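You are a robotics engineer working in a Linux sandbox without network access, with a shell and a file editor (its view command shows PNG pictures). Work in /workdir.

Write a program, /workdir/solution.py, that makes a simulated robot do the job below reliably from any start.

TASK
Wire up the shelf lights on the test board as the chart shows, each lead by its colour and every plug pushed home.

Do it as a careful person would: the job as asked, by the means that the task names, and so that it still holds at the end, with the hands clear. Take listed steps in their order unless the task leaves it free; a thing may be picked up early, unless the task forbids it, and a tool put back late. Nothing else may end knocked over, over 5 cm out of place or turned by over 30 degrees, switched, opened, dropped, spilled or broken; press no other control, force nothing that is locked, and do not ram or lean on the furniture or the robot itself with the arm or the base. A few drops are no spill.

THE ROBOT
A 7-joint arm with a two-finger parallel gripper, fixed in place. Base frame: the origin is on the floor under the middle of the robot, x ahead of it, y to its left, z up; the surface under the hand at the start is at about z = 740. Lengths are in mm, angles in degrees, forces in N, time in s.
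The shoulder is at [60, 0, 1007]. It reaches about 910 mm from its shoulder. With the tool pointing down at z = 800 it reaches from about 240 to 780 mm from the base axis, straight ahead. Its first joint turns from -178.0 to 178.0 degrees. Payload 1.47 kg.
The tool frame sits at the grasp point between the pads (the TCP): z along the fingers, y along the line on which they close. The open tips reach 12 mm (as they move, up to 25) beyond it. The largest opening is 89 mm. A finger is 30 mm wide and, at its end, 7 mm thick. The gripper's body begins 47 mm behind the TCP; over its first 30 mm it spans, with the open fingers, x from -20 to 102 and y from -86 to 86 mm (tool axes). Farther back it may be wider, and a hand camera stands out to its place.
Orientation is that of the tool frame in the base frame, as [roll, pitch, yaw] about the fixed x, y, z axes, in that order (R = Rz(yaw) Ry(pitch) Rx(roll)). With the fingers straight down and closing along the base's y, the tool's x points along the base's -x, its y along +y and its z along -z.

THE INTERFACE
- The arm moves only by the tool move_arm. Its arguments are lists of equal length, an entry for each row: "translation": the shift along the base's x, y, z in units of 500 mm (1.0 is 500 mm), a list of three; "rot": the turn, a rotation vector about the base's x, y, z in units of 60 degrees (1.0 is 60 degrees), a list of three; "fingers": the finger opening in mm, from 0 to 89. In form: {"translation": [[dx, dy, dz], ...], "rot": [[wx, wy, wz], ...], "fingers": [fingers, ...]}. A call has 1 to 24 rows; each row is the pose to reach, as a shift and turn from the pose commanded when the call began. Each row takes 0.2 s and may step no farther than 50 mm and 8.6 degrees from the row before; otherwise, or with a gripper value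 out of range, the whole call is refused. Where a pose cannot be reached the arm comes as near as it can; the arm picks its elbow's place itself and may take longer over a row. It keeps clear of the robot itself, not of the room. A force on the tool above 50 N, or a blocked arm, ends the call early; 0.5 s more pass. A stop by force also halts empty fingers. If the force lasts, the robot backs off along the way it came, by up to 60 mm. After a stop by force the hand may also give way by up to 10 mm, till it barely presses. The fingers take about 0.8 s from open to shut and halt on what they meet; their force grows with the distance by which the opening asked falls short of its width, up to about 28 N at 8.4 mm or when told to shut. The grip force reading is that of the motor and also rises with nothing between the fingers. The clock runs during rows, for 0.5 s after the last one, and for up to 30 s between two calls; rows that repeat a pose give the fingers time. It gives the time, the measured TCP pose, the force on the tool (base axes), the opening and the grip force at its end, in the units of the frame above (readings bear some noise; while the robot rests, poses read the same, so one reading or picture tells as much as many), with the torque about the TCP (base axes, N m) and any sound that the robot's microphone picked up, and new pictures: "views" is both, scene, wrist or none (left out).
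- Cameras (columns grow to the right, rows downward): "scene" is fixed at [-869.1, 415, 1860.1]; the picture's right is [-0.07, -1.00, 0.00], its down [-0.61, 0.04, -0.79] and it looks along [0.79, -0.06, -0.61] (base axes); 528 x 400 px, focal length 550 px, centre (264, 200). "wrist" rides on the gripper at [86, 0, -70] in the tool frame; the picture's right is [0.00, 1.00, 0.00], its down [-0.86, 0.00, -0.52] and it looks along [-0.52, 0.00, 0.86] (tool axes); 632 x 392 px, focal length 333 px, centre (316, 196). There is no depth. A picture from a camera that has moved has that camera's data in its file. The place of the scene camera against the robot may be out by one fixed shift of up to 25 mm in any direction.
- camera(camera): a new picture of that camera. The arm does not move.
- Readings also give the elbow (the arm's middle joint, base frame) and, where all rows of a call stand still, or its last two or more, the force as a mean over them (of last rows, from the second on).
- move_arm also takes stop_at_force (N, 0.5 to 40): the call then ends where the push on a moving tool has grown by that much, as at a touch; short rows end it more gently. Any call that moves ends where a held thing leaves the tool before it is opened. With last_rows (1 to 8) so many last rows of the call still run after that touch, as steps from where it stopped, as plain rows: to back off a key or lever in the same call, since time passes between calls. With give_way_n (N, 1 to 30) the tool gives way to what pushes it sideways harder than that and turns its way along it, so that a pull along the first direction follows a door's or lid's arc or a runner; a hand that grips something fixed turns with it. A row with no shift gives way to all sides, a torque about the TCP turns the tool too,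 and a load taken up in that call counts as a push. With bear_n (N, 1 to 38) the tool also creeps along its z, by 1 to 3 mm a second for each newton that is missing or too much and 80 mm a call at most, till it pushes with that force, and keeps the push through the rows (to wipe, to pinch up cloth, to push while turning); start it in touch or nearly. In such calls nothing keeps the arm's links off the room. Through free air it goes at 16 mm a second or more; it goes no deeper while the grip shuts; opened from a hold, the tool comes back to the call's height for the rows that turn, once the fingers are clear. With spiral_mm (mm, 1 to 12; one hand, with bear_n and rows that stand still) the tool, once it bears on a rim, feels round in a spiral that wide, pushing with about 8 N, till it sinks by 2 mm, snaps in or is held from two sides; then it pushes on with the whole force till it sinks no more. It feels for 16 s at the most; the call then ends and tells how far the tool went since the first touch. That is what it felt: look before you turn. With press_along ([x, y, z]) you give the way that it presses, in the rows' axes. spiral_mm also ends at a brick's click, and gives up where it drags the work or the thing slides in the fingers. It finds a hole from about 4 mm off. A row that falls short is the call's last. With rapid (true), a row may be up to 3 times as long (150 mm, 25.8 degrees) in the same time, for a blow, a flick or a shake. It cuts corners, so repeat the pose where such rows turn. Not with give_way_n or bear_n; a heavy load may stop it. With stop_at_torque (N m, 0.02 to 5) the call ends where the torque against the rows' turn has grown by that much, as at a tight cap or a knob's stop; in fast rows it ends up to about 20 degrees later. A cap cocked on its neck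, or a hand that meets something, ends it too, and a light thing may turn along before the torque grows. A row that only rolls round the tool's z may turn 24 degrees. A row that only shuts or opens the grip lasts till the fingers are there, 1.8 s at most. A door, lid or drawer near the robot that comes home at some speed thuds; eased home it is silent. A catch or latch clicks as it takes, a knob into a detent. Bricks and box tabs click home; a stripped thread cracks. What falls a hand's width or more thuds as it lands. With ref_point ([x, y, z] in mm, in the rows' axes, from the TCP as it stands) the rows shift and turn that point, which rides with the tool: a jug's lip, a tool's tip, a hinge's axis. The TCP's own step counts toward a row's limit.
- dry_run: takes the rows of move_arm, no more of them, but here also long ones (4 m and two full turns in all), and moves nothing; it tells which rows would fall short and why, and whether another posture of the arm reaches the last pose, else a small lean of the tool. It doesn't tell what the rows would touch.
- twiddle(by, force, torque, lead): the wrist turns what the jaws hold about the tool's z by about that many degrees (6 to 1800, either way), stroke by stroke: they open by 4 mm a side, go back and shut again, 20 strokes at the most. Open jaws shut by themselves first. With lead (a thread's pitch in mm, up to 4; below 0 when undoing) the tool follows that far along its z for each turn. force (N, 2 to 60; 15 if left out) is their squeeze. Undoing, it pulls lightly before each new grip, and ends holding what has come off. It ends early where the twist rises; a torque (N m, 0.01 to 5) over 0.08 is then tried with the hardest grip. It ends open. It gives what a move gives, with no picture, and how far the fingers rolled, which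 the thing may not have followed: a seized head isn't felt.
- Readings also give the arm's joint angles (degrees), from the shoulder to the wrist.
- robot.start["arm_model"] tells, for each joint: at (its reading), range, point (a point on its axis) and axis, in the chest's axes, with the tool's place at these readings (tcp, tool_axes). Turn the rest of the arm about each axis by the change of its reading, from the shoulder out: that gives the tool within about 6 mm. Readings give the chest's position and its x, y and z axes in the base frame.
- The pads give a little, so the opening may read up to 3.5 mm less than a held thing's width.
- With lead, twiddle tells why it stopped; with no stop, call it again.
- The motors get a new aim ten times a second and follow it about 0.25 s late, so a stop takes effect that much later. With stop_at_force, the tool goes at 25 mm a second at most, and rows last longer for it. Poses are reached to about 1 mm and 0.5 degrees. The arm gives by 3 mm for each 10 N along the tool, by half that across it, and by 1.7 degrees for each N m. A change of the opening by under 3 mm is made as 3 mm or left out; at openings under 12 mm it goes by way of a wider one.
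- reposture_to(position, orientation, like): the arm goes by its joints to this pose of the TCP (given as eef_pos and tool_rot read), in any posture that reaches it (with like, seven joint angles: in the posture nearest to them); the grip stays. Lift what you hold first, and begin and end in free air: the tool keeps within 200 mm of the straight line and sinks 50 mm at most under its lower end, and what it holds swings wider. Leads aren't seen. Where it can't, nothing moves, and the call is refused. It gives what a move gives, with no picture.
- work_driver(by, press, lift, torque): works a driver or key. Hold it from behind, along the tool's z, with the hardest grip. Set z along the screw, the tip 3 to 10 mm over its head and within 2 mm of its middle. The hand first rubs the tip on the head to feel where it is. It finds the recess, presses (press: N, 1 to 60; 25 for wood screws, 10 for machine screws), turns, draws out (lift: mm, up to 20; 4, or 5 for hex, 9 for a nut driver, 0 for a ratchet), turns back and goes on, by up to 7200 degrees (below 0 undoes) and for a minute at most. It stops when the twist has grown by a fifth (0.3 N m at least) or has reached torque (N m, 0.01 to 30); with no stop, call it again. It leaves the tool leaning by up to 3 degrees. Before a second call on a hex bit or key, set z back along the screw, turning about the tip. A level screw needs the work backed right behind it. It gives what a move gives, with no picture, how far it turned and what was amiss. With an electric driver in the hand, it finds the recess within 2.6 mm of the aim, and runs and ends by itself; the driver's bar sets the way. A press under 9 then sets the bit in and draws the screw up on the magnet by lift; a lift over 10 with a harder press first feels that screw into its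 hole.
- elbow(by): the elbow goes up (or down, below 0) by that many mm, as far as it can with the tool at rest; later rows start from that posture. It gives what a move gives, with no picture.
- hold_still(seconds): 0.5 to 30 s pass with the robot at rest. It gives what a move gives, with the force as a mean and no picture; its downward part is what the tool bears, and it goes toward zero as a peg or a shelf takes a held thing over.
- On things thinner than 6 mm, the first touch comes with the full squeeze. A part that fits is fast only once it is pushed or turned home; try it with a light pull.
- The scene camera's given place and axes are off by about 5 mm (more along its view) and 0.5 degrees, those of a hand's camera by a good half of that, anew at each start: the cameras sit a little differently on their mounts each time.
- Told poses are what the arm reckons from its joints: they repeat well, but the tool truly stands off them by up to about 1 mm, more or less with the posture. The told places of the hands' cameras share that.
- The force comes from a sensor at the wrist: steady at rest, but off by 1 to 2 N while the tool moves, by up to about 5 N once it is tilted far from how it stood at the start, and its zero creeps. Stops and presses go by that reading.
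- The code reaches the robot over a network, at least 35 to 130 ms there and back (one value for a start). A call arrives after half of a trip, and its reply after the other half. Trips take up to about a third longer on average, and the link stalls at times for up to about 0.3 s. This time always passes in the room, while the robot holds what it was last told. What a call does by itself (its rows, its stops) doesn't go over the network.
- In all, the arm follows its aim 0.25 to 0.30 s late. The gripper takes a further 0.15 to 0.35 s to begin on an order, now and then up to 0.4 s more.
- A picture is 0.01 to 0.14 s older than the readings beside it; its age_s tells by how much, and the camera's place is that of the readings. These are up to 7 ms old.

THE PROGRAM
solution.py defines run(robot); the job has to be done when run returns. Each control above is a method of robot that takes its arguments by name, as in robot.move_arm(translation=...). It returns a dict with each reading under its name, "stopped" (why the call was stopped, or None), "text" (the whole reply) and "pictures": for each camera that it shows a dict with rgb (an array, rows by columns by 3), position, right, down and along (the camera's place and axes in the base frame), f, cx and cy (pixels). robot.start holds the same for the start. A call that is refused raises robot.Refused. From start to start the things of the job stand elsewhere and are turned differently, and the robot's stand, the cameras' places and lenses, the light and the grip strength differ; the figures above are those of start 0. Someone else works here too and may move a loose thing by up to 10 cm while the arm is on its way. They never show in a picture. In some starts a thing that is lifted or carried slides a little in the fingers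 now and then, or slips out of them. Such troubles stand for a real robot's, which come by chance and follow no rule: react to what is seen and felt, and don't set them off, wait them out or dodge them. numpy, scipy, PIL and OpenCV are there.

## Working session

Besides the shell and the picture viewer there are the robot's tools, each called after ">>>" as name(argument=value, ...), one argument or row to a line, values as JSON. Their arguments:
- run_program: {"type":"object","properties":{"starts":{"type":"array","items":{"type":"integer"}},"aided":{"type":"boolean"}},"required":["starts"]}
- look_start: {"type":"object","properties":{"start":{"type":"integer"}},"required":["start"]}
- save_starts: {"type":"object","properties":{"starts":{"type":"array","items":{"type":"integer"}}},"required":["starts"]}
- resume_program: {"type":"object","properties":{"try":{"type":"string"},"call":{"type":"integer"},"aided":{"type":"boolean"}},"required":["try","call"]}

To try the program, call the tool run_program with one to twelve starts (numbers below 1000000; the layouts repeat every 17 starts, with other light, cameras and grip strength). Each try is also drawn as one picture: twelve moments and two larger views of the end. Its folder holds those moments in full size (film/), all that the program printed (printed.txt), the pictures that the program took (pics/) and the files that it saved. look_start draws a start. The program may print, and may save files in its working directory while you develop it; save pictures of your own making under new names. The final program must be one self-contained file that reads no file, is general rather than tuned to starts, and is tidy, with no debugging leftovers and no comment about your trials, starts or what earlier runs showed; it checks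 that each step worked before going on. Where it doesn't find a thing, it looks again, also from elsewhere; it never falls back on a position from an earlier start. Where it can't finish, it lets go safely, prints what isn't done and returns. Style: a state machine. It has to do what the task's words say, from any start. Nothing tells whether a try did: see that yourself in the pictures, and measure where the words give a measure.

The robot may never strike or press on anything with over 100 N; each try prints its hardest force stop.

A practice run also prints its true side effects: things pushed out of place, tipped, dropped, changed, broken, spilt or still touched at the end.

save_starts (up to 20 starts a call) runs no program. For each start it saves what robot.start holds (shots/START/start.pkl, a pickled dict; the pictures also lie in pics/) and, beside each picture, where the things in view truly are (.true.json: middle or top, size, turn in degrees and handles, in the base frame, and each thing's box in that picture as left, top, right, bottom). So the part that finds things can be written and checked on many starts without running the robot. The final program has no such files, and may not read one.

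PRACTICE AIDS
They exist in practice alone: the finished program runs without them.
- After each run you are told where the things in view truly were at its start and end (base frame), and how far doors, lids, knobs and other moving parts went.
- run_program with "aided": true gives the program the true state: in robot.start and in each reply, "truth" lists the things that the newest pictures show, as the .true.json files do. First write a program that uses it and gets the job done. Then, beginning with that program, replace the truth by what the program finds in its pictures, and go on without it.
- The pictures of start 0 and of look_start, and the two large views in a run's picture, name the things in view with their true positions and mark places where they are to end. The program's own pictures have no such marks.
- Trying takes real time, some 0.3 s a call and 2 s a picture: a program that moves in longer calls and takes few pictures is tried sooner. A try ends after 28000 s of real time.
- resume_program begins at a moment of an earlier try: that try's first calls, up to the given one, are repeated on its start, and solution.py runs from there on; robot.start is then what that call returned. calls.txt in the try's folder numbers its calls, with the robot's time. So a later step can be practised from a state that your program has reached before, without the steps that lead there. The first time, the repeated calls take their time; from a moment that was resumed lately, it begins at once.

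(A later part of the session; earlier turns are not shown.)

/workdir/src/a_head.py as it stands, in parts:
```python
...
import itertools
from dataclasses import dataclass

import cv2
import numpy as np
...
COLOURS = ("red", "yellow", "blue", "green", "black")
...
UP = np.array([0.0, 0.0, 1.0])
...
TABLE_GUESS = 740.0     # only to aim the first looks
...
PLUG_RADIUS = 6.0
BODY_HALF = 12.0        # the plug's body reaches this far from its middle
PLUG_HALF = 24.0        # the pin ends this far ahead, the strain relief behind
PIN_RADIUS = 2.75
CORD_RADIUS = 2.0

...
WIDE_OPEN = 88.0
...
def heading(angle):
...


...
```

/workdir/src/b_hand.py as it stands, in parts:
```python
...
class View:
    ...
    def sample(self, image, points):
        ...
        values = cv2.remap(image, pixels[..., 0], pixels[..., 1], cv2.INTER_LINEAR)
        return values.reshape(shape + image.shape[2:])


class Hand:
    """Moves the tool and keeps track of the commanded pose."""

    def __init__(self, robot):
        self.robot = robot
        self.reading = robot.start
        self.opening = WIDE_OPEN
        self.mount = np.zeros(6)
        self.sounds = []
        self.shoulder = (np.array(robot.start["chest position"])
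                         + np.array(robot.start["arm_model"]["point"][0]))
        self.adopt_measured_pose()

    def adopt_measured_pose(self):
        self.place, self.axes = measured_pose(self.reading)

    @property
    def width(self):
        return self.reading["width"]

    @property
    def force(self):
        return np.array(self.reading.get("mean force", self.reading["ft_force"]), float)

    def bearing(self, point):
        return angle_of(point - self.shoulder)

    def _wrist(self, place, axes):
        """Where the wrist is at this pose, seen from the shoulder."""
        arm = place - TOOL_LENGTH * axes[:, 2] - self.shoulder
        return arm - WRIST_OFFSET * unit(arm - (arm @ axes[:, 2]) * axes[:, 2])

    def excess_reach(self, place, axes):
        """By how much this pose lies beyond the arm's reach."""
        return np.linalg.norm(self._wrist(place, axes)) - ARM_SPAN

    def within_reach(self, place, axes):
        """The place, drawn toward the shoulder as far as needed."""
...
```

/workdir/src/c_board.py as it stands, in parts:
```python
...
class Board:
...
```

View /workdir/tmp/a.png

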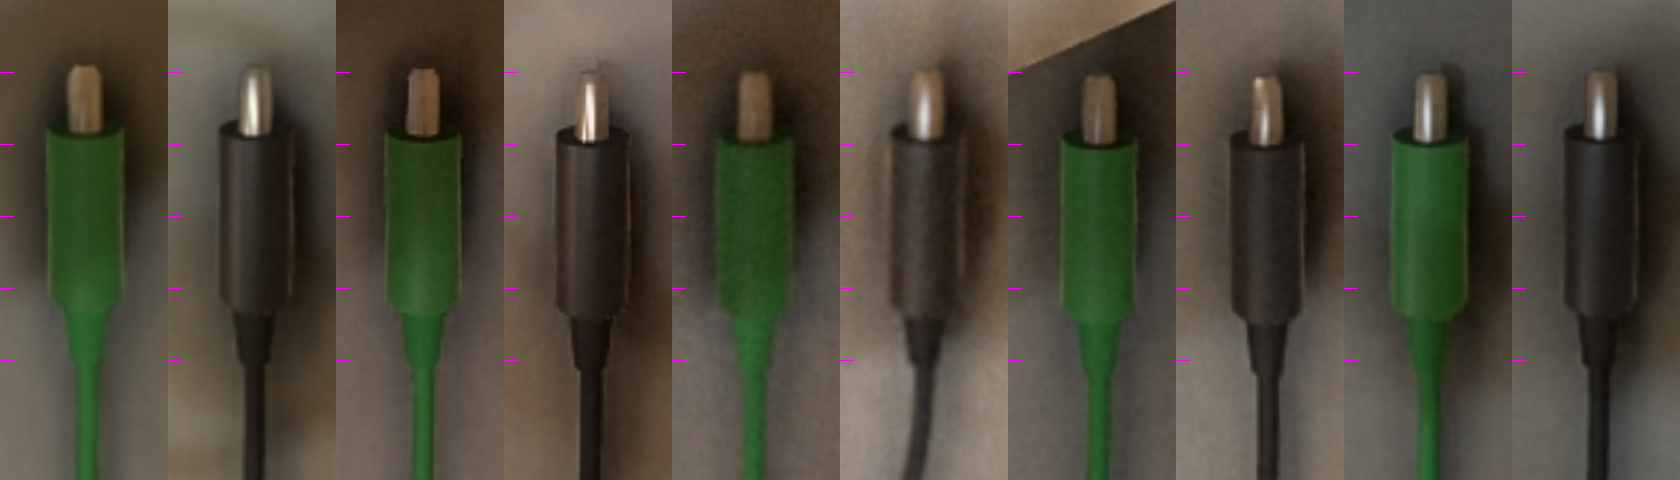

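```bash
cd /workdir; python3 - <<'EOF'
p='/workdir/src/a_head.py'; s=open(p).read()
s=s.replace("BODY_HALF = 12.0 ","BODY_HALF = 13.5 ").replace("PLUG_HALF = 24.0 ","PLUG_HALF = 24.3 ").replace("CORD_RADIUS = 2.0","RELIEF_RADIUS = 3.3\nCORD_RADIUS = 1.8")
s=s.replace("from dataclasses import dataclass\n","from dataclasses import dataclass\nfrom functools import cached_property\n")
open(p,'w').write(s)
p='/workdir/src/b_hand.py'; s=open(p).read()
s=s.replace('''        return values.reshape(shape + image.shape[2:])
''','''        return values.reshape(shape + image.shape[2:])

    @cached_property
    def clear(self):
        """1 where the picture shows the room, 0 where it shows the fingers."""
        clear = np.ones(self.rgb.shape[:2], np.float32)
        tip = FINGER_REACH - 13.0 * (self.opening / WIDE_OPEN) ** 2.5
        for side in (-1.0, 1.0):
            for reach, thickness, depths in ((16.0, 9.0, (1.0, -25.0)), (17.0, 15.0, (-14.0, -40.0)),
                                             (22.0, 42.0, (-38.0, -62.0))):
                box = np.array([[x, side * (self.opening / 2.0 + y), tip + z] for x in (-reach, reach)
                                for y in (-1.0, thickness) for z in depths])
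                pixels = self.project(self.tcp + box @ self.tool.T)
                cv2.fillConvexPoly(clear, cv2.convexHull(pixels.round().astype(np.int32)), 0.0)
        return cv2.erode(clear, np.ones((7, 7), np.uint8))

    @cached_property
    def balanced(self):
        """The picture without its colour cast, as told by the grey and white things in it."""
        top = self.rgb.max(axis=-1)
        grey = self.rgb[(np.ptp(self.rgb, axis=-1) < 0.3 * top) & (top > 60.0)]
        if len(grey) < 1000:
            return self.rgb
        return self.rgb / np.median(grey / grey.mean(axis=-1, keepdims=True), axis=0)

    @cached_property
    def colours(self):
        """For each lead colour, how well each pixel matches it, from 0 to 1."""
        red, green, blue = np.moveaxis(cv2.GaussianBlur(self.balanced, None, 0.6), -1, 0)
        light = np.maximum(np.maximum(red, green), blue)
        top = light + 10.0
        maps = {"red": ramp((red - np.maximum(green, blue)) / top, 0.3, 0.5),
                "yellow": ramp((np.minimum(red, green) - blue) / top, 0.3, 0.5)
                * ramp(green / top, 0.62, 0.72),
                "blue": ramp((blue - np.maximum(red, green)) / top, 0.14, 0.3),
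                "green": ramp((green - np.maximum(red, blue)) / top, 0.12, 0.3)}
        coloured = cv2.dilate(np.max(list(maps.values()), axis=0), np.ones((5, 5), np.uint8))
        size = int(20.0 * self.focal / max(self.place[2] - TABLE_GUESS, 100.0)) | 1
        ground = cv2.morphologyEx(cv2.GaussianBlur(light, None, 1.5), cv2.MORPH_CLOSE,
                                  cv2.getStructuringElement(cv2.MORPH_ELLIPSE, (size, size)))
        maps["black"] = ramp(light / (ground + 1.0), 0.8, 0.55) * (1.0 - coloured)
        return {colour: (match * self.clear).astype(np.float32) for colour, match in maps.items()}
''')
open(p,'w').write(s)
EOF
cat > src/d_chart.py <<'EOF'
# --------------------------------------------------------------------------
# Reading the chart
# --------------------------------------------------------------------------

def strongest_peaks(image, count, apart):
    """(column, row, value) of the highest peaks that lie this far apart."""
    image, peaks = image.copy(), []
    for _ in range(count):
        _, value, _, (column, row) = cv2.minMaxLoc(image)
        peaks.append((column, row, value))
        cv2.circle(image, (column, row), apart, 0.0, -1)
    return np.array(peaks)


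def read_chart(view, board):
    """The lead colour for each socket, from left to right, or None.

    The chart draws the modules to scale, with a thick plug mark at each socket."""
    rows, columns = np.indices(view.clear.shape)
    gap = board.gap(view.on_level(np.dstack([columns, rows]), board.table + 150.0))
    behind = ((gap < -70.0) & (gap > -450.0)) * view.clear

    def marks(match):
        return cv2.GaussianBlur((match * behind).astype(np.float32), None, 3.5)

    found = {colour: strongest_peaks(marks(view.colours[colour]), 2, 12)
             for colour in COLOURS if colour != "black"}
    pixels = np.vstack(list(found.values()))[:, :2]
    middle = pixels.mean(axis=0)
    along, across = np.linalg.svd(pixels - middle)[2]
    if np.abs((pixels - middle) @ across).max() > 6.0:
        return None
    light = view.balanced.max(axis=-1)
    paper = cv2.dilate(cv2.GaussianBlur(light, None, 2.0), np.ones((41, 41), np.uint8))
    on_row = abs((np.dstack([columns, rows]) - middle) @ across) < 3.0
    found["black"] = strongest_peaks(marks(ramp(light / paper, 0.45, 0.33)) * on_row, 2, 12)
    peaks = np.vstack([found[colour] for colour in COLOURS])
    if peaks[:, 2].min() < 0.4:
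        return None
    order = np.argsort(-view.on_level(peaks[:, :2], board.table + 150.0) @ board.left)
    drawn, real = (peaks[order, :2] - middle) @ along, board.offsets - board.middle
    terms = np.column_stack([drawn, np.ones(len(drawn)), drawn * real])
    misfit = terms @ np.linalg.lstsq(terms, real, rcond=None)[0] - real
    return [COLOURS[index // 2] for index in order] if np.abs(misfit).max() < 15.0 else None


EOF
cat > src/e_plugs.py <<'EOF'
# --------------------------------------------------------------------------
# Finding the plugs
# --------------------------------------------------------------------------

@dataclass
class Plug:
    """A plug as seen: its middle, and the way its pin points."""
    colour: str
    centre: np.ndarray
    yaw: float
    score: float = 0.0

    @property
    def axis(self):
        return heading(self.yaw)

    @property
    def tail(self):
        return self.centre - PLUG_HALF * self.axis


def plug_outline(view, rays, centre, axis):
    """How much of each pixel a plug's coloured parts would fill, how much its pin,
    and where along the plug each ray passes."""
    slant = rays @ axis
    upright = np.sqrt(1.0 - slant ** 2)
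    camera = view.place - centre
    aside = abs(np.cross(rays, axis) @ camera) / upright
    along = (camera @ axis - slant * (rays @ camera)) / upright ** 2
    blur = 1.2 * np.linalg.norm(camera) / view.focal

    def cylinder(radius, back, front):
        bulge = abs(slant) / upright * np.sqrt(np.maximum(radius ** 2 - aside ** 2, 0.0))
        inside = np.minimum(radius - aside, (np.minimum(along - back, front - along) + bulge) * upright)
        return ramp(inside, -blur, blur)

    pin = cylinder(PIN_RADIUS, BODY_HALF, PLUG_HALF - 1.0)
    body = np.maximum(cylinder(PLUG_RADIUS, -BODY_HALF, BODY_HALF),
                      cylinder(RELIEF_RADIUS, -PLUG_HALF, -BODY_HALF))
    if camera @ axis > BODY_HALF:
        return body * (1.0 - pin), pin, along
    return body, pin * (1.0 - body), along


def pixels_around(view, centre, axis, reach, breadth):
    """The pixels that show a level rectangle round a plug."""
    corners = [centre + a * reach * axis + b * breadth * np.cross(UP, axis)
               for a, b in ((1, 1), (1, -1), (-1, -1), (-1, 1))]
    inside = np.zeros(view.clear.shape, np.uint8)
    cv2.fillConvexPoly(inside, view.project(corners).clip(-2000, 2000).round().astype(np.int32), 1)
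    return np.argwhere(inside * view.clear)[:, ::-1]


def plug_scores(view, colour, centres, axes):
    """How well a plug of this colour at each of these poses matches the picture."""
    sight = unit(centres - view.place)
    aside = unit(np.cross(sight, axes))
    slant = abs(np.sum(sight * axes, axis=-1, keepdims=True))
    bulge = PLUG_RADIUS * slant / np.sqrt(1.0 - slant ** 2)

    def mean(alongs, asides, shift=0.0):
        points = np.stack([centres + (a + shift) * axes + b * aside for a in alongs for b in asides], -2)
        return view.sample(view.colours[colour], points).mean(axis=-1)

    body = mean((-11, -7, -3, 1, 5, 9), (-3.5, 0, 3.5))
    flanks = mean((-11, -5, 1, 7, 11), (-9, 9))
    cord = mean((-21, -25, -29), (0,)) - mean((-18, -22, -26), (-6, 6), -bulge)
    ahead = mean((16.5, 19.5, 22.5), (-2, 0, 2), bulge)
    return 0.6 * (body - flanks) + 0.4 * (cord - ahead)


def refine_plug(view, plug):
    """Fit the plug's outline to the picture, level and at its height."""
    pixels = pixels_around(view, plug.centre, plug.axis, PLUG_HALF + 3.0, PLUG_RADIUS + 6.0)
    if len(pixels) < 50:
        return plug
    rays = view.rays(pixels)
    match = {colour: view.colours[colour][pixels[:, 1], pixels[:, 0]] for colour in COLOURS}
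    covered = np.max([match[colour] for colour in COLOURS if colour not in (plug.colour, "black")], axis=0)
    _, pin, along = plug_outline(view, rays, plug.centre, plug.axis)
    weight = (1.0 - covered) * (along > 1.0 - PLUG_HALF)

    def errors(change):
        body, _, _ = plug_outline(view, rays, plug.centre + [*change[:2], 0.0],
                                  heading(plug.yaw + 3.0 * change[2]))
        return (body - match[plug.colour]) * weight

    change = least_squares(errors, np.zeros(3), diff_step=None, bounds=(-5.0, 5.0), max_nfev=20).x
    return Plug(plug.colour, plug.centre + [*change[:2], 0.0], plug.yaw + 3.0 * change[2], plug.score)


def find_plugs(view, colour, board):
    """The plugs of this colour that seem to lie on the table, the likeliest first."""
    level = board.table + PLUG_RADIUS
    across, ahead = np.meshgrid(*[np.arange(-380.0, 380.0, 1.5)] * 2)
    grid = np.dstack([view.place[0] + across, view.place[1] + ahead, np.full(across.shape, level)])
    thick = cv2.GaussianBlur(view.sample(view.colours[colour], grid) * (board.gap(grid) > 0.0), None, 2.3)
    plugs = []
    for column, row, value in strongest_peaks(thick.astype(np.float32), 14, 9):
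        if value < 0.35:
            break
        yaws, shifts, sides = (a.ravel() for a in np.meshgrid(
            np.arange(0.0, 360.0, 6.0), np.arange(-9.0, 9.1, 1.5), (-1.5, 0.0, 1.5)))
        centres = (grid[int(row), int(column)] + shifts[:, None] * heading(yaws)
                   + sides[:, None] * heading(yaws + 90.0))
        scores = plug_scores(view, colour, centres, heading(yaws))
        best = scores.argmax()
        if scores[best] > 0.4:
            plugs.append(Plug(colour, centres[best], yaws[best], scores[best]))
    return [refine_plug(view, plug) for plug in distinct(plugs)]


def distinct(plugs):
    """The plugs without second sightings of the same one, the likeliest first."""
    kept = []
    for plug in sorted(plugs, key=lambda plug: -plug.score):
        if all(np.linalg.norm(plug.centre - other.centre) > 11.0
               and abs((plug.centre - other.centre) @ np.cross(UP, other.axis)) > 7.0
               or np.linalg.norm(plug.centre - other.centre) > 30.0 for other in kept):
            kept.append(plug)
    return kept


EOF
cat > tmp/t3.py <<'EOF'
import sys,time;sys.path.insert(0,'/workdir/tmp')
from load import *
import types
S=types.ModuleType('S');sys.modules['S']=S;exec(''.join(open(f).read() for f in sorted(glob.glob('/workdir/src/[a-e]_*.py'))),S.__dict__)
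out=[];E={}
for s in (15,8,10,1,7):
    R=readings(f'006_start{s}'); b,m=pickle.load(open(f'runs/006_start{s}/board.pkl','rb')); B=S.Board(**b)
    print(s,S.read_chart(S.View(R[-7][1],m),B))
    T=[t for t in log(f'006_start{s}')[0][3]['truth'] if t['name'].endswith('plug')]
    for k,(n,r) in enumerate(R[-6:]):
        v=S.View(r,m);t0=time.time();got=[]
        for c in S.COLOURS:
            for p in S.find_plugs(v,c,B):
                t=min([t for t in T if t['name'].startswith(c)],key=lambda t:np.linalg.norm(p.centre[:2]-t['centre'][:2]))
                d=p.centre-t['centre'];e=[d@p.axis,d@S.heading(p.yaw+90),S.wrap(p.yaw-t['yaw']-90)]
                if np.hypot(*e[:2])>4 or abs(e[2])>8: print('  bad',s,k,c,round(p.score,2),np.round(e,1),v.project(p.centre).round())
                else: E.setdefault((c,k>=3),[]).append(e+[p.score])
        if s in(10,15) and k in(0,2,4):
            im=v.balanced*.5*(.4+.6*v.clear[...,None])
            for c,col in zip(S.COLOURS,[(255,0,0),(255,255,0),(0,100,255),(0,255,0),(255,255,255)]): a=v.colours[c][...,None];im=im*(1-a)+a*col
            out.append(im)
for k,e in sorted(E.items()): e=np.array(e);print(k,len(e),e.mean(0).round(2),e.std(0).round(2),'min score',e[:,3].min().round(2))
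print(time.time()-t0)
sheet(out,c=3,scale=.8)
EOF
python3 tmp/t3.py
```

```text
15 ['red', 'yellow', 'red', 'yellow', 'blue', 'green', 'blue', 'green', 'black', 'black']
  bad 15 0 red 0.88 [ -7.  177.6  95.5] [397. 294.]
  bad 15 0 red 0.6 [  68.3   -8.2 -172.4] [479. 230.]
  bad 15 0 yellow 0.58 [ 147.7  -27.4 -169.9] [ 67. 201.]
  bad 15 0 yellow 0.53 [  39.3   -1.6 -174.2] [114. 110.]
  bad 15 0 black 0.94 [  97.5 -561.2  167.9] [ 42. 241.]
  bad 15 0 black 0.76 [-25.9 566.5  -7.2] [ 28. 221.]
  bad 15 0 black 0.61 [ 138.6  -33.1 -167.7] [630. 233.]
  bad 15 0 black 0.56 [258.3 204.9  76.3] [342. 292.]
  bad 15 0 black 0.51 [ 106.3 -489.9  153.6] [ 41. 126.]
  bad 15 0 black 0.46 [523.1 261.   57.6] [  3. 214.]
  bad 15 0 black 0.41 [ 371.2 -350.8  120.8] [ 38. 142.]
  bad 15 0 black 0.4 [ 336.1 -341.5  159. ] [245. 343.]
  bad 15 1 red 0.59 [146.3  35.1 168.5] [209. 290.]
  bad 15 1 red 0.57 [  49.4   -0.5 -175.8] [153. 201.]
  bad 15 1 blue 0.71 [-68.5 -18.9 -15.7] [434. 240.]
  bad 15 1 blue 0.64 [149.3  42.9 167.3] [517. 269.]
  bad 15 1 blue 0.63 [  59.7   -0.6 -177.7] [488. 206.]
  bad 15 1 green 0.6 [  44.4    1.5 -179.5] [584. 199.]
  bad 15 1 green 0.59 [ 63.6  -0.4 179.1] [512. 187.]
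  bad 15 1 green 0.59 [ 62.5   6.8 169.8] [564. 212.]
  bad 15 1 green 0.53 [102.4  -0.6 179.4] [536. 243.]
  bad 15 1 green 0.52 [ 132.9  -31.9 -165.1] [517. 268.]
  bad 15 1 black 0.81 [ 5.9 -5.  -9.9] [339.  87.]
  bad 15 1 black 0.67 [-21.2  -0.9  -1.1] [419.  97.]
  bad 15 1 black 0.66 [-26.3   0.8   1.9] [342. 127.]
  bad 15 1 black 0.62 [ 75.3   1.2 179.5] [428. 157.]
  bad 15 1 black 0.62 [141.9  48.4 161.9] [439. 224.]
  bad 15 1 black 0.61 [ 130.1 -112.  -134.6] [391. 252.]
  bad 15 1 black 0.56 [-327.3  -62.6   -8.5] [414. 347.]
  bad 15 1 black 0.55 [ -36.9 -174.   -83.8] [423. 249.]
  bad 15 1 black 0.53 [ -16.9 -228.2 -116.8] [279. 296.]
  bad 15 1 black 0.45 [ 197.7 -154.  -167.2] [298. 311.]
  bad 15 2 blue 0.62 [ 60.7   2.2 179.8] [214. 207.]
  bad 15 2 blue 0.6 [ 61.6  10.8 167. ] [167. 236.]
  bad 15 2 blue 0.59 [-105.2  127.1   50.7] [239. 294.]
  bad 15 2 blue 0.57 [  17.3 -178.2 -101.2] [266. 291.]
  bad 15 2 green 0.65 [ 131.9 -112.7 -134.8] [209. 273.]
  bad 15 2 green 0.61 [-73.9 -10.3  -5.4] [296. 225.]
  bad 15 2 green 0.56 [  4.8 179.3 100.7] [220. 279.]
  bad 15 2 green 0.54 [144.4  68.8 151.4] [256. 279.]
  bad 15 2 black 0.95 [-0.4 -6.3 -2.5] [10. 95.]
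  bad 15 2 black 0.82 [ 0.8 -6.2 -1.7] [78. 67.]
  bad 15 2 black 0.72 [ 31.7   6.3 174.4] [101. 110.]
  bad 15 2 black 0.71 [  53.3    3.2 -176.9] [ 55. 154.]
  bad 15 2 black 0.56 [ -45.7 -421.1  -17.2] [601. 130.]
  bad 15 2 black 0.52 [ 63.6 423.5 160.6] [584. 167.]
  bad 15 2 black 0.51 [118.2 420.2 163.3] [569. 200.]
  bad 15 3 blue 0.69 [-16.8   2.2   6.8] [243. 253.]
  bad 15 3 blue 0.6 [-64.3  18.4  16.9] [313. 285.]
  bad 15 3 blue 0.6 [-54.1 -24.6 -21.8] [263. 329.]
  bad 15 3 blue 0.6 [ 105.3   -3.  -173.1] [367. 301.]
  bad 15 3 blue 0.6 [-128.3   76.3   29. ] [364. 370.]
  bad 15 3 blue 0.58 [-109.5   -2.5   -3.7] [319. 355.]
  bad 15 3 green 0.64 [-125.5   63.4   24.7] [309. 332.]
  bad 15 3 green 0.64 [-52.9 165.4  77.6] [337. 359.]
  bad 15 3 green 0.61 [  51.7    0.6 -178.9] [319. 232.]
  bad 15 3 green 0.6 [ -45.  -170.7  -82.8] [380. 361.]
  bad 15 3 black 1.0 [-7.5 -7.3 -4.3] [ 20. 252.]
  bad 15 3 black 0.8 [-0.  -6.1  0.4] [ 54. 178.]
  bad 15 3 black 0.77 [ 62.3   7.7 176.8] [156. 247.]
  bad 15 3 black 0.73 [  69.  -236.5 -112. ] [329. 389.]
  bad 15 3 black 0.72 [ 61.4  18.9 164. ] [104. 303.]
  bad 15 3 black 0.61 [-84.7 143.7  64. ] [235. 362.]
  bad 15 4 red 0.6 [  70.8   -1.3 -176.4] [ 88. 286.]
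  bad 15 4 blue 0.7 [-58.7 -14.7 -12.9] [392. 344.]
  bad 15 4 blue 0.7 [118.8   2.1 175.1] [393. 388.]
  bad 15 4 green 0.6 [  42.4   -0.3 -175.9] [541. 306.]
  bad 15 4 green 0.57 [ -9.1  -4.  -12. ] [589. 280.]
  bad 15 4 green 0.55 [-105.2  118.8   44.9] [394. 371.]
  bad 15 4 black 0.95 [ 39.4 218.7  84.2] [241. 388.]
  bad 15 4 black 0.89 [ 1.5 -5.6 -8. ] [327. 145.]
  bad 15 4 black 0.73 [-124.8   58.2   23. ] [309. 328.]
  bad 15 4 black 0.7 [  10.7   -0.8 -171.9] [442. 165.]
  bad 15 4 black 0.68 [-55.5 161.3  76.9] [338. 355.]
  bad 15 4 black 0.62 [   2.7 -218.2  -98. ] [282. 389.]
  bad 15 4 black 0.57 [  5.3  -5.9 -11.1] [461. 138.]
  bad 15 5 red 0.44 [  86.7 -432.3  177. ] [108. 302.]
  bad 15 5 yellow 0.57 [ -23.7 -171.   -91. ] [364. 357.]
  bad 15 5 yellow 0.56 [-70.5 150.4  67.9] [327. 353.]
  bad 15 5 yellow 0.53 [ 47.8   0.8 178.6] [427. 226.]
  bad 15 5 yellow 0.49 [ -82.  -135.1  -57.1] [407. 346.]
  bad 15 5 black 0.97 [ 25.7 568.   -2.3] [283. 377.]
  bad 15 5 black 0.86 [-553.9 -147.7 -110.3] [275. 377.]
  bad 15 5 black 0.74 [  14.9 -502.1  157.4] [179. 219.]
  bad 15 5 black 0.73 [137.5 487.5  -9.4] [121. 172.]
  bad 15 5 black 0.65 [-327.5  381.2  -54.2] [257. 284.]
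  bad 15 5 black 0.43 [-226.2  271.   -57.2] [445. 101.]
8 ['red', 'yellow', 'red', 'yellow', 'blue', 'green', 'blue', 'green', 'black', 'black']
  bad 8 0 red 0.62 [118.1  32.2 159.3] [325. 209.]
  bad 8 0 red 0.6 [  76.    -8.6 -170.5] [412. 157.]
  bad 8 0 red 0.6 [  46.9   -0.3 -176.9] [333. 133.]
  bad 8 0 red 0.6 [-28.8 169.1  84.8] [353. 246.]
  bad 8 0 red 0.55 [ -59.1 -157.2  -71.6] [397. 240.]
  bad 8 0 yellow 0.74 [-109.2  -90.4  -37.1] [378. 295.]
  bad 8 0 yellow 0.71 [-100.2    9.1    2.9] [302. 293.]
  bad 8 0 yellow 0.67 [ 133.6  -47.7 -158.6] [325. 313.]
  bad 8 0 yellow 0.65 [ 66.5 148.2 106.9] [363. 313.]
  bad 8 0 black 0.89 [   7.     0.5 -180. ] [615. 137.]
  bad 8 0 black 0.78 [  52.6 -537.8  164.4] [ 37. 238.]
  bad 8 0 black 0.63 [-13.7 312.9  13.9] [320. 295.]
  bad 8 0 black 0.55 [-207.  -184.8 -109.6] [360. 293.]
  bad 8 0 black 0.51 [270.5 -84.5 131.3] [361. 300.]
  bad 8 0 black 0.44 [193.7 244.6  59.2] [334. 305.]
  bad 8 1 red 0.66 [130.   25.6 165.5] [ 59. 218.]
  bad 8 1 red 0.6 [-24.8   8.   14.4] [ -0. 109.]
  bad 8 1 red 0.59 [-75.  148.   66.1] [ 91. 244.]
  bad 8 1 red 0.59 [  44.7    0.9 -179.7] [ 91. 123.]
  bad 8 1 red 0.58 [ 97.7   8.5 176.7] [ 52. 186.]
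  bad 8 1 yellow 0.79 [-8.6 -0.8  2.8] [  1. 235.]
  bad 8 1 yellow 0.63 [  96.5  -12.8 -168.1] [ 76. 289.]
  bad 8 1 yellow 0.57 [  90.5  -13.8 -166. ] [116. 267.]
  bad 8 1 yellow 0.5 [  46.9   -2.4 -169. ] [ 82. 238.]
  bad 8 1 yellow 0.49 [-56. -26. -17.] [ 50. 268.]
  bad 8 1 blue 0.64 [ 5.960e+01 -1.000e-01  1.799e+02] [460. 155.]
  bad 8 1 blue 0.63 [ 52.2   3.5 173.5] [536. 143.]
  bad 8 1 blue 0.62 [ 137.4   -1.9 -176.6] [519. 224.]
  bad 8 1 blue 0.61 [149.2  37.4 166.3] [510. 237.]
  bad 8 1 blue 0.61 [-99.3 -12.7  -3.3] [531. 191.]
  bad 8 1 green 0.62 [ 111.5 -132.2 -125.9] [536. 234.]
  bad 8 1 green 0.61 [150.8  14.4 174.8] [588. 241.]
  bad 8 1 green 0.6 [-109.6  -19.3   -7.5] [627. 214.]
  bad 8 1 green 0.6 [-70.3 -20.1 -17.6] [618. 147.]
  bad 8 1 green 0.6 [143.5  -0.3 175.7] [544. 202.]
  bad 8 1 green 0.59 [137.3 105.4 137.4] [560. 248.]
  bad 8 1 black 0.79 [ 10.2   3.9 173.3] [310. 141.]
  bad 8 1 black 0.66 [-26.3 175.   89.5] [388. 268.]
  bad 8 1 black 0.58 [-184.4   80.5  -13. ] [261. 295.]
  bad 8 1 black 0.49 [ 68.5 248.5   5. ] [ 25. 186.]
  bad 8 1 black 0.49 [ 93.5 161.7 -12.9] [59. 44.]
  bad 8 1 black 0.44 [148.7 171.3  76. ] [196. 293.]
  bad 8 2 blue 0.64 [  57.8   -0.3 -176.1] [163. 152.]
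  bad 8 2 blue 0.6 [ 139.2   -9.7 -177.4] [180. 228.]
  bad 8 2 blue 0.58 [ 142.6  -84.1 -146.1] [200. 248.]
  bad 8 2 blue 0.54 [  96.2 -151.1 -112. ] [224. 255.]
  bad 8 2 green 0.62 [ 143.3  -36.8 -166.9] [273. 208.]
  bad 8 2 green 0.61 [ 5.800e+01  1.000e-01 -1.798e+02] [326. 133.]
  bad 8 2 green 0.61 [ 54.    1.5 175.6] [388. 164.]
  bad 8 2 green 0.61 [  93.2  -12.1 -170.5] [367. 200.]
  bad 8 2 green 0.6 [-104.3   26.1   14.5] [356. 209.]
  bad 8 2 green 0.57 [ 105.9 -139.7 -120.4] [282. 237.]
  bad 8 2 black 0.9 [-11.   -5.6  -2.7] [  4. 140.]
  bad 8 2 black 0.8 [ 1.7 -6.3 -1.5] [52. 96.]
  bad 8 2 black 0.73 [ 29.2   5.9 174.9] [ 78. 133.]
  bad 8 2 black 0.7 [  59.1    1.3 -174.6] [ 49. 184.]
  bad 8 2 black 0.67 [  53.6   -1.5 -170.3] [102. 155.]
  bad 8 2 black 0.51 [ -36.2 -445.5  -23.4] [584. 156.]
  bad 8 2 black 0.51 [113.1 445.  157.7] [555. 220.]
  bad 8 3 blue 0.6 [-79.1 -19.2  -6. ] [255. 309.]
  bad 8 3 blue 0.6 [-119.9   72.9   28.5] [225. 386.]
  bad 8 3 blue 0.59 [129.6  18.1 177.2] [298. 345.]
  bad 8 3 blue 0.59 [  82.8 -162.4 -108. ] [287. 394.]
  bad 8 3 green 0.63 [  50.2    0.8 -179.3] [313. 224.]
  bad 8 3 green 0.62 [ 133.6   -6.  -179.9] [304. 319.]
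  bad 8 3 green 0.59 [-29.9 169.1  88.1] [343. 350.]
  bad 8 3 green 0.59 [ 43.3   1.2 177.4] [422. 214.]
  bad 8 3 green 0.59 [ 144.9  -71.8 -151.6] [320. 344.]
  bad 8 3 black 0.58 [ 179.6 -194.5  -57.6] [322. 114.]
  bad 8 3 black 0.54 [  -4.2 -146.3   -6.1] [137. 216.]
  bad 8 3 black 0.53 [ 11.1 -85.3 -13.9] [ 86. 270.]
  bad 8 4 blue 0.62 [-45.5  16.3  13.1] [594. 258.]
  bad 8 4 blue 0.61 [ 72.4  18.1 158.1] [476. 262.]
  bad 8 4 blue 0.6 [-28.4 -15.8 -19.4] [627. 244.]
  bad 8 4 black 0.84 [-1.5 -5.6 -8.9] [321. 146.]
  bad 8 4 black 0.74 [ 21.1   4.3 165.7] [427. 179.]
  bad 8 4 black 0.68 [  91.5   -1.8 -179.9] [309. 274.]
  bad 8 4 black 0.67 [ 51.1   2.9 178.8] [314. 223.]
  bad 8 4 black 0.66 [-66.6 156.6  71.7] [330. 348.]
  bad 8 4 black 0.64 [-114.2  105.4   42.8] [312. 336.]
  bad 8 4 black 0.63 [ -38.  -172.2  -82.4] [375. 352.]
  bad 8 4 black 0.6 [-193.9  -30.1  -11.8] [299. 368.]
  bad 8 5 red 0.61 [-49.9  10.8   7. ] [553.  18.]
  bad 8 5 red 0.61 [150.8  62.9 156.5] [511. 253.]
  bad 8 5 red 0.6 [107.5  24.4 162.1] [462. 138.]
  bad 8 5 red 0.6 [-83.8 -16.2  -8. ] [621. 147.]
  bad 8 5 red 0.58 [ -82.6 -156.2  -69. ] [475. 258.]
  bad 8 5 yellow 0.69 [ 128.9   -5.3 -179.9] [306. 313.]
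  bad 8 5 yellow 0.62 [-84.1   9.5   3. ] [304. 266.]
  bad 8 5 yellow 0.61 [-26.7 158.6  87. ] [337. 340.]
  bad 8 5 yellow 0.6 [-83.1 123.7  57.5] [318. 331.]
  bad 8 5 black 0.93 [  43.7 -318.6 -169.3] [322. 309.]
  bad 8 5 black 0.65 [ 54.7 313.3   4.9] [324. 130.]
  bad 8 5 black 0.62 [   3.9 -315.2  178.3] [323. 170.]
  bad 8 5 black 0.6 [ -81.3 -310.9 -144. ] [328. 323.]
  bad 8 5 black 0.5 [372.1  42.1  93.1] [226. 260.]
  bad 8 5 black 0.44 [282.9 179.4  70.4] [293. 278.]
10 ['red', 'yellow', 'red', 'yellow', 'blue', 'green', 'blue', 'green', 'black', 'black']
  bad 10 0 red 0.57 [ 50.6  -0.5 177.2] [510. 203.]
  bad 10 0 red 0.57 [  68.4  -11.6 -170.4] [513. 218.]
  bad 10 0 blue 0.67 [ 57.9   0.8 179.1] [559. 271.]
  bad 10 0 black 0.9 [  56.2 -503.8 -165. ] [ 40. 245.]
  bad 10 0 black 0.86 [   8.4   -2.4 -173.5] [564. 155.]
  bad 10 0 black 0.85 [-11.4   2.4  -1.9] [629. 168.]
  bad 10 0 black 0.75 [  98.1   38.2 -171. ] [629. 245.]
  bad 10 0 black 0.72 [ 55.2 106.4 133.4] [597. 261.]
  bad 10 0 black 0.63 [ -64.  -127.   -75.4] [530. 271.]
  bad 10 0 black 0.59 [ -66.3 -110.8  -61.3] [557. 267.]
  bad 10 1 red 0.9 [-56.1 161.5  75.3] [235. 299.]
  bad 10 1 yellow 0.55 [  84.5   -9.7 -173.7] [ -5. 216.]
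  bad 10 1 yellow 0.5 [11.5 -0.5 11.7] [ -7. 128.]
  bad 10 1 blue 0.77 [119.6  10.1 175.9] [367. 314.]
  bad 10 1 blue 0.76 [ 122.7  -22.8 -171.9] [305. 313.]
  bad 10 1 blue 0.7 [ -66.1 -124.1  -65.5] [356. 325.]
  bad 10 1 blue 0.67 [-68.  120.3  61.2] [310. 321.]
  bad 10 1 green 0.7 [-13.2  -1.8  -6. ] [631. 215.]
  bad 10 1 green 0.57 [ 51.7  -0.7 178. ] [551. 217.]
  bad 10 1 green 0.54 [ 67.1   8.8 164.5] [533. 225.]
  bad 10 1 green 0.54 [ 116.4   -3.9 -178.7] [545. 283.]
  bad 10 1 green 0.53 [ 57.    3.9 169.3] [588. 243.]
  bad 10 1 green 0.47 [  84.3  -18.6 -167.4] [568. 265.]
  bad 10 1 black 0.71 [ 109.3  -74.7 -147.2] [250. 261.]
  bad 10 1 black 0.65 [  -2.4 -120.3  -70.1] [354. 260.]
  bad 10 1 black 0.65 [  82.4  -26.5 -129.3] [371. 230.]
  bad 10 1 black 0.65 [-18.2 139.1  86.7] [263. 268.]
  bad 10 1 black 0.63 [ -46.1 -132.5  -79.5] [294. 271.]
  bad 10 1 black 0.56 [-82.1 -96.5 -52. ] [310. 264.]
  bad 10 2 red 0.48 [ 128.6  -39.2 -156. ] [ 32. 264.]
  bad 10 2 blue 0.65 [ 94.4   6.3 174.9] [ 78. 296.]
  bad 10 2 blue 0.63 [ 54.6   1.3 178.5] [ 70. 270.]
  bad 10 2 blue 0.54 [  52.2  -11.1 -159.4] [140. 273.]
  bad 10 2 green 0.63 [-130.7  -58.9  -22.7] [301. 300.]
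  bad 10 2 green 0.61 [129.4 113.8 133.5] [274. 309.]
  bad 10 2 green 0.58 [-57.6 161.8  75.5] [248. 300.]
  bad 10 2 green 0.56 [  71.3   -2.2 -179.6] [328. 255.]
  bad 10 2 black 0.7 [-25.6   9.7  27. ] [ 47. 184.]
  bad 10 2 black 0.68 [ 1.000e-01 -1.204e+02 -7.040e+01] [106. 261.]
  bad 10 2 black 0.65 [  67.9  -31.6 -122.1] [ 98. 222.]
  bad 10 2 black 0.65 [ -46.1 -134.4  -80.6] [ 47. 273.]
  bad 10 2 black 0.51 [ 101.7  474.1 -170.5] [547. 243.]
  bad 10 2 black 0.47 [ 330.5  275.7 -167.4] [357. 370.]
  bad 10 3 green 0.64 [-20.5 173.   89.8] [340. 363.]
  bad 10 3 green 0.63 [  52.2    0.3 -179.6] [314. 237.]
  bad 10 3 green 0.61 [-111.4  115.3   46.8] [317. 353.]
  bad 10 3 green 0.61 [ -34.8 -171.4  -81.8] [384. 364.]
  bad 10 3 black 0.81 [ 142.8 -150.3  -93.5] [271. 383.]
  bad 10 3 black 0.6 [ 20.9  14.6 130.6] [  3. 319.]
  bad 10 3 black 0.54 [  86.2 -281.7  -14.6] [437. 121.]
  bad 10 3 black 0.5 [ 119.6 -220.2  -20.4] [328. 109.]
  bad 10 3 black 0.49 [-165.6 -300.1    7.9] [511. 297.]
  bad 10 3 black 0.47 [-331.7   12.6   69. ] [489. 310.]
  bad 10 4 red 0.84 [-75.2 145.8  67. ] [288. 373.]
  bad 10 4 red 0.77 [   0.  -175.3  -96.6] [332. 370.]
  bad 10 4 red 0.71 [-78.5 141.3  60.4] [272. 376.]
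  bad 10 4 red 0.58 [ 57.8   0.7 179.3] [282. 258.]
  bad 10 4 blue 0.71 [ 124.2  -30.7 -168. ] [395. 387.]
  bad 10 4 black 1.0 [ 19.5 206.2  79.5] [244. 383.]
  bad 10 4 black 1.0 [ -36.2 -196.7  -74.8] [335. 383.]
  bad 10 4 black 0.86 [ 8.6 -5.3 -8.7] [327. 139.]
  bad 10 4 black 0.71 [  79.7  -27.5 -128.5] [495. 262.]
  bad 10 4 black 0.71 [ -56.8 -124.6  -73.4] [379. 331.]
  bad 10 4 black 0.7 [ 72.4 198.1 104.3] [289. 390.]
  bad 10 4 black 0.7 [103.7  55.7 177. ] [488. 303.]
  bad 10 5 yellow 0.54 [ 42.6   0.9 176.5] [425. 225.]
  bad 10 5 yellow 0.52 [   3.7 -177.4 -101.9] [356. 366.]
  bad 10 5 yellow 0.49 [ -60.2 -156.3  -76.1] [372. 359.]
  bad 10 5 black 0.63 [ 251.5 -372.5  154.6] [100. 299.]
  bad 10 5 black 0.6 [-255.7 -253.1  -94.7] [402. 389.]
  bad 10 5 black 0.53 [115.7 430.4  17.2] [ 44. 240.]
1 ['red', 'yellow', 'red', 'yellow', 'blue', 'green', 'blue', 'green', 'black', 'black']
  bad 1 0 red 0.67 [  66.1   -4.3 -175.5] [474. 188.]
  bad 1 0 red 0.62 [ 143.5    9.8 -179.8] [498. 245.]
  bad 1 0 red 0.59 [ 54.2   1.7 177.3] [398. 204.]
  bad 1 0 red 0.51 [ 136.9 -100.5 -136.8] [444. 280.]
  bad 1 0 yellow 0.57 [  60.9    1.2 -178.3] [267. 133.]
  bad 1 0 black 0.93 [  98.5 -458.2 -159.5] [ 44. 240.]
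  bad 1 0 black 0.77 [  21.3   -2.1 -173. ] [590. 134.]
  bad 1 0 black 0.72 [ 6.1 -0.1 -3.8] [613. 102.]
  bad 1 0 black 0.66 [139.7  33.6 166.7] [511. 246.]
  bad 1 0 black 0.65 [ 52.4   4.7 171.3] [563. 166.]
  bad 1 0 black 0.58 [-108.2 -229.1  -78. ] [364. 294.]
  bad 1 1 red 0.62 [-60.7  16.1  14.1] [184. 182.]
  bad 1 1 red 0.57 [  16.7 -178.7 -102.6] [232. 274.]
  bad 1 1 red 0.56 [  47.9   -8.4 -163.6] [122. 193.]
  bad 1 1 red 0.54 [ -59.3 -159.3  -70. ] [245. 263.]
  bad 1 1 red 0.52 [  82.2  -11.6 -166.7] [147. 220.]
  bad 1 1 yellow 0.59 [ 130.4    9.6 -178. ] [ 70. 206.]
  bad 1 1 yellow 0.57 [  47.9    0.9 -179.2] [ 26. 121.]
  bad 1 1 yellow 0.55 [  60.8   -9.2 -164. ] [ 40. 137.]
  bad 1 1 yellow 0.42 [-47.  158.7  72.5] [ -5. 229.]
  bad 1 1 blue 0.67 [ 139.   -70.9 -152.5] [401. 292.]
  bad 1 1 blue 0.64 [  69.3   -2.5 -176.9] [484. 235.]
  bad 1 1 blue 0.64 [ 60.3   1.1 179. ] [421. 223.]
  bad 1 1 blue 0.64 [  83.5 -155.4 -109.9] [419. 305.]
  bad 1 1 green 0.68 [-23.7  -7.8 -10.9] [626. 115.]
  bad 1 1 green 0.61 [  60.7   -0.2 -179.4] [529. 121.]
  bad 1 1 green 0.6 [ 120.4   -8.4 -178.6] [476. 178.]
  bad 1 1 green 0.6 [147.2   7.3 178.7] [520. 227.]
  bad 1 1 green 0.58 [117.8   6.7 176.9] [539. 203.]
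  bad 1 1 black 0.84 [ 14.5   3.3 172.2] [202. 105.]
  bad 1 1 black 0.71 [  47.1    0.4 -176.1] [201. 143.]
  bad 1 1 black 0.7 [ 71.8  13.1 168.3] [193. 168.]
  bad 1 1 black 0.68 [ 136.9   -7.1 -178. ] [189. 225.]
  bad 1 1 black 0.61 [-51.7 167.9  77.8] [204. 257.]
  bad 1 1 black 0.58 [  17.6 -215.2  -88.9] [264. 294.]
  bad 1 1 black 0.4 [ 381.3 -181.8 -138.3] [307. 394.]
  bad 1 1 black 0.4 [ 156.7 -209.   -78.5] [421. 296.]
  bad 1 2 blue 0.65 [-63.2  12.9  11.8] [221. 230.]
  bad 1 2 blue 0.64 [  50.2   -0.2 -176.1] [155. 215.]
  bad 1 2 blue 0.55 [ 98.6 143.9 117. ] [210. 304.]
  bad 1 2 green 0.62 [  53.    -2.9 -173.6] [289. 144.]
  bad 1 2 green 0.59 [ 138.8 -101.1 -139.5] [193. 226.]
  bad 1 2 green 0.57 [150.3  81.3 149.8] [238. 241.]
  bad 1 2 green 0.54 [ 4.350e+01 -1.000e-01 -1.758e+02] [218. 103.]
  bad 1 2 green 0.52 [ 67.2 166.1 103.4] [215. 238.]
  bad 1 2 black 0.67 [-124.5  -50.2  -15.9] [ 11. 237.]
  bad 1 2 black 0.57 [ -25.7 -527.8   12. ] [593. 159.]
  bad 1 2 black 0.56 [ 379.1  333.  -163.9] [358. 373.]
  bad 1 2 black 0.52 [ 139.3  525.2 -165.3] [555. 239.]
  bad 1 2 black 0.51 [  92.6  526.3 -166. ] [570. 206.]
  bad 1 2 black 0.48 [ 405.4  323.6 -162.5] [358. 381.]
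  bad 1 2 black 0.48 [ -31.5 -143.5    9.5] [146. 156.]
  bad 1 2 black 0.47 [-397.5 -199.3   36.3] [353. 339.]
  bad 1 3 blue 0.62 [121.8  12.  176.5] [397. 389.]
  bad 1 3 blue 0.62 [-60.7  11.8  10.4] [371. 349.]
  bad 1 3 blue 0.61 [ 55.4   3.2 178.9] [290. 361.]
  bad 1 3 blue 0.6 [ 87.7  17.8 166.3] [300. 385.]
  bad 1 3 green 0.61 [-45.5 -10.5  -9.7] [325. 222.]
  bad 1 3 green 0.6 [-126.9   75.    29.3] [315. 336.]
  bad 1 3 green 0.59 [ -9.7 174.7  96.1] [356. 357.]
  bad 1 3 green 0.59 [ 139.7 -100.9 -138.8] [340. 356.]
  bad 1 3 green 0.56 [ -38.7 -167.   -77.4] [403. 356.]
  bad 1 3 black 0.63 [ 128.1 -255.5   -6.5] [448. 122.]
  bad 1 3 black 0.6 [ 129.3 -207.9   -4. ] [334. 108.]
  bad 1 3 black 0.51 [ -22.5 -206.2    8.6] [344. 275.]
  bad 1 4 red 0.64 [ 77.4   2.6 179.2] [325. 289.]
  bad 1 4 red 0.62 [ -38.4 -166.9  -79. ] [393. 361.]
  bad 1 4 red 0.6 [ 140.1  -29.  -161.3] [399. 329.]
  bad 1 4 red 0.6 [-80.3  -8.   -1.9] [258. 330.]
  bad 1 4 red 0.59 [124.2  22.4 171.5] [295. 362.]
  bad 1 4 red 0.59 [-99.  120.   53.8] [323. 378.]
  bad 1 4 red 0.46 [ -1.3   1.1 -46. ] [163. 267.]
  bad 1 4 yellow 0.6 [-61.   10.6   8.7] [  4. 274.]
  bad 1 4 yellow 0.6 [  93.3   -1.4 -173.4] [135. 296.]
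  bad 1 4 yellow 0.58 [ 52.4   5.3 176.8] [ 96. 250.]
  bad 1 4 black 0.83 [11.  -6.  -6.8] [337. 125.]
  bad 1 4 black 0.81 [ 1.00e-01 -2.18e+02 -8.85e+01] [404. 390.]
  bad 1 4 black 0.71 [  -9.6 -178.2  -93.4] [377. 361.]
  bad 1 4 black 0.69 [-93.2 136.2  58.8] [333. 351.]
  bad 1 4 black 0.63 [ 72.7   8.4 172.2] [319. 258.]
  bad 1 4 black 0.6 [ 22.  225.6 104. ] [360. 394.]
  bad 1 5 red 0.69 [  63.8   -8.2 -167.7] [630. 277.]
  bad 1 5 yellow 0.58 [ 147.7  -30.9 -168.8] [318. 338.]
  bad 1 5 yellow 0.58 [ 84.9   0.3 179.8] [321. 272.]
  bad 1 5 yellow 0.57 [ 112.2 -137.1 -121.3] [352. 359.]
  bad 1 5 yellow 0.57 [ -54.3 -161.6  -78.1] [378. 353.]
  bad 1 5 yellow 0.52 [ 45.    1.4 179.8] [438. 218.]
  bad 1 5 yellow 0.5 [ -61.8 -149.1  -65.2] [415. 347.]
  bad 1 5 black 0.7 [-318.   285.   -25.9] [ 12. 297.]
  bad 1 5 black 0.68 [ 20.9 201.1   9.8] [339. 123.]
  bad 1 5 black 0.55 [-84.1  -7.   -7.8] [629. 274.]
  bad 1 5 black 0.46 [  94.  -379.  -176.7] [ 26. 248.]
  bad 1 5 black 0.42 [ 119.9  -25.8 -169.5] [596. 315.]
  bad 1 5 black 0.41 [ 28.4 147.3  10. ] [455. 105.]
7 None
  bad 7 0 red 0.6 [ 58.2   0.5 179.2] [422. 153.]
  bad 7 0 red 0.59 [  53.4   -2.3 -176.1] [353. 174.]
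  bad 7 0 red 0.57 [-91.2  16.8  11.6] [433. 184.]
  bad 7 0 red 0.57 [  14.  -176.8  -99.1] [436. 255.]
  bad 7 0 red 0.56 [ 74.3   7.  172.1] [356. 194.]
  bad 7 0 yellow 0.6 [  47.6   -1.2 -175.3] [139. 148.]
  bad 7 0 black 0.94 [  73.8 -447.3 -173.3] [ 39. 240.]
  bad 7 0 black 0.88 [   9.9   -1.8 -175.8] [580. 140.]
  bad 7 0 black 0.67 [ 42.4   1.5 171.8] [561. 174.]
  bad 7 0 black 0.56 [-147.9 -194.7  -88.8] [327. 294.]
  bad 7 0 black 0.44 [ 271.9 -102.2 -173.1] [384. 342.]
  bad 7 0 black 0.42 [  -5.3 -245.9 -108.9] [376. 314.]
  bad 7 1 red 0.56 [126.9  26.9 165.3] [112. 237.]
  bad 7 1 red 0.55 [ 4.290e+01  1.000e-01 -1.798e+02] [ 51. 163.]
  bad 7 1 red 0.55 [-88.4 -38.8 -21.8] [ 96. 209.]
  bad 7 1 red 0.54 [  57.7   -5.6 -168.2] [ 68. 174.]
  bad 7 1 red 0.51 [  60.6   -7.4 -166.1] [128. 151.]
  bad 7 1 blue 0.78 [ 134.7  -36.2 -166.2] [424. 302.]
  bad 7 1 blue 0.64 [ 56.4   1.6 178. ] [475. 231.]
  bad 7 1 blue 0.64 [ 53.3   1.1 179.1] [412. 246.]
  bad 7 1 green 0.63 [-43.6 -13.9 -17. ] [630. 136.]
  bad 7 1 green 0.62 [ 140.7  -52.8 -161. ] [589. 235.]
  bad 7 1 green 0.6 [100.5   5.1 171.1] [597. 193.]
  bad 7 1 green 0.58 [ 118.  -119.1 -132.1] [596. 247.]
  bad 7 1 green 0.51 [  -6.4 -178.3  -92.4] [636. 252.]
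  bad 7 1 black 0.83 [ 11.7   3.2 170.9] [198. 139.]
  bad 7 1 black 0.69 [-127.4   33.1   12.1] [210. 249.]
  bad 7 1 black 0.63 [271.8  63.5 155.8] [188. 337.]
  bad 7 1 black 0.61 [  52.7 -189.5 -107.5] [218. 293.]
  bad 7 1 black 0.61 [-58.3 163.9  77. ] [239. 278.]
  bad 7 1 black 0.56 [-312.2  -97.2   12.9] [413. 344.]
  bad 7 2 blue 0.68 [ -33.3 -168.2  -83.3] [264. 300.]
  bad 7 2 blue 0.66 [142.8  59.1 158.8] [272. 287.]
  bad 7 2 blue 0.64 [  50.1    1.  -179.8] [226. 215.]
  bad 7 2 blue 0.63 [130.4   3.1 176.4] [205. 289.]
  bad 7 2 blue 0.62 [ 122.6 -111.8 -131. ] [238. 304.]
  bad 7 2 green 0.64 [-82.4  -8.1  -2.5] [421. 154.]
  bad 7 2 green 0.64 [ 46.4   2.7 174.8] [415. 114.]
  bad 7 2 green 0.63 [144.7  20.3 173.5] [419. 214.]
  bad 7 2 green 0.61 [141.5  84.8 147.3] [410. 231.]
  bad 7 2 green 0.61 [123.9  -1.5 178.3] [342. 203.]
  bad 7 2 black 0.72 [-52.4   7.8  12.1] [  4. 171.]
  bad 7 2 black 0.65 [114.    9.  179.8] [ 39. 227.]
  bad 7 2 black 0.64 [ 127.9    4.9 -177.3] [ 46. 238.]
  bad 7 2 black 0.57 [-54.9 164.3  76.1] [  6. 269.]
  bad 7 2 black 0.56 [ 141.5  524.8 -176.4] [569. 230.]
  bad 7 2 black 0.54 [  69.1 -528.2   -7.5] [623. 125.]
  bad 7 2 black 0.53 [ -12.8 -532.5   -2. ] [604. 160.]
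  bad 7 2 black 0.47 [ 67.6 533.6 178. ] [577. 212.]
  bad 7 3 blue 0.92 [ 12.2   1.3 164.5] [ 18. 289.]
  bad 7 3 green 0.63 [  57.2    0.2 -179.6] [313. 237.]
  bad 7 3 green 0.62 [-77.9   8.6   2.4] [304. 265.]
  bad 7 3 green 0.6 [-119.   100.7   39.9] [312. 345.]
  bad 7 3 green 0.6 [ -38.7 -169.9  -79.9] [386. 361.]
  bad 7 3 green 0.6 [ 127.7 -118.8 -130.7] [339. 359.]
  bad 7 3 green 0.53 [ 51.1   3.9 173.2] [420. 230.]
  bad 7 3 black 0.73 [  22.2  300.8 -168. ] [326. 151.]
  bad 7 3 black 0.69 [  19.1 -366.1    7.3] [465. 123.]
  bad 7 3 black 0.63 [-106.5 -144.6   25.5] [ 95. 238.]
  bad 7 3 black 0.61 [  94.6  172.8 -170. ] [121. 277.]
  bad 7 3 black 0.58 [ 105.8  114.7 -171.3] [ 35. 293.]
  bad 7 3 black 0.55 [ 264.6 -196.4  -87.2] [250. 394.]
  bad 7 4 red 0.6 [  91.5   -4.6 -174. ] [136. 266.]
  bad 7 4 red 0.6 [ 49.4   3.5 177.4] [174. 174.]
  bad 7 4 red 0.59 [ -27.2 -169.8  -84.9] [265. 325.]
  bad 7 4 red 0.59 [  64.6   -7.6 -166.6] [201. 193.]
  bad 7 4 red 0.59 [  45.9   -6.2 -165.3] [ 82. 208.]
  bad 7 4 black 0.86 [   8.8   -2.1 -168.6] [438. 163.]
  bad 7 4 black 0.83 [ 4.9 -6.1 -8. ] [325. 137.]
  bad 7 4 black 0.79 [ -69.2 -198.2  -86. ] [243. 382.]
  bad 7 4 black 0.64 [ 139.6  -94.2 -142. ] [328. 356.]
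  bad 7 4 black 0.62 [ 109.9 -135.6 -121.4] [343. 360.]
  bad 7 4 black 0.58 [ -9.9 209.5  70. ] [234. 380.]
  bad 7 5 yellow 0.59 [  49.5    1.  -179.1] [315. 227.]
  bad 7 5 yellow 0.58 [ 146.1  -30.7 -169.2] [309. 339.]
  bad 7 5 yellow 0.57 [  87.3 -154.1 -109.7] [353. 361.]
  bad 7 5 yellow 0.54 [ -68.8 -152.8  -72. ] [375. 354.]
  bad 7 5 black 0.79 [-246.2 -253.9 -101.3] [390. 390.]
  bad 7 5 black 0.78 [  34.5 -385.2  174.9] [170. 218.]
  bad 7 5 black 0.67 [147.1 370.8   8.6] [66. 45.]
  bad 7 5 black 0.6 [336.7 172.   94.3] [352. 393.]
  bad 7 5 black 0.56 [-42.5 289.5 -15.7] [325. 110.]
  bad 7 5 black 0.56 [101.1 377.6   7.1] [117. 127.]
  bad 7 5 black 0.43 [-30.2 235.6 -13.8] [446. 104.]
  bad 7 5 black 0.43 [ 65.8 147.3  15.9] [627.  69.]
('black', False) 8 [ 0.55 -0.8  -0.04  0.85] [1.1  1.16 0.92 0.07] min score 0.73
('black', True) 2 [ 0.4  -0.19 -0.53  0.84] [0.01 0.81 0.27 0.04] min score 0.8
('blue', False) 21 [-1.3  -0.27  0.23  1.  ] [0.86 0.62 0.61 0.  ] min score 1.0
('blue', True) 9 [-0.97 -0.26  0.17  0.95] [0.75 0.56 0.64 0.13] min score 0.59
('green', False) 14 [-0.42 -0.7  -0.28  1.  ] [0.72 0.81 0.32 0.01] min score 0.97
('green', True) 11 [-0.54 -0.3  -0.11  1.  ] [0.8  0.38 0.34 0.  ] min score 1.0
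('red', False) 19 [-0.86 -0.19  0.07  0.99] [0.68 0.69 0.54 0.02] min score 0.91
('red', True) 8 [-1.08 -0.17 -0.01  0.98] [0.97 0.49 0.42 0.04] min score 0.88
('yellow', False) 12 [-1.09 -0.27  0.06  0.98] [0.78 0.47 0.77 0.03] min score 0.89
('yellow', True) 11 [-0.95 -0.36  0.08  0.99] [0.76 0.45 0.39 0.02] min score 0.91
0.5355725288391113
```

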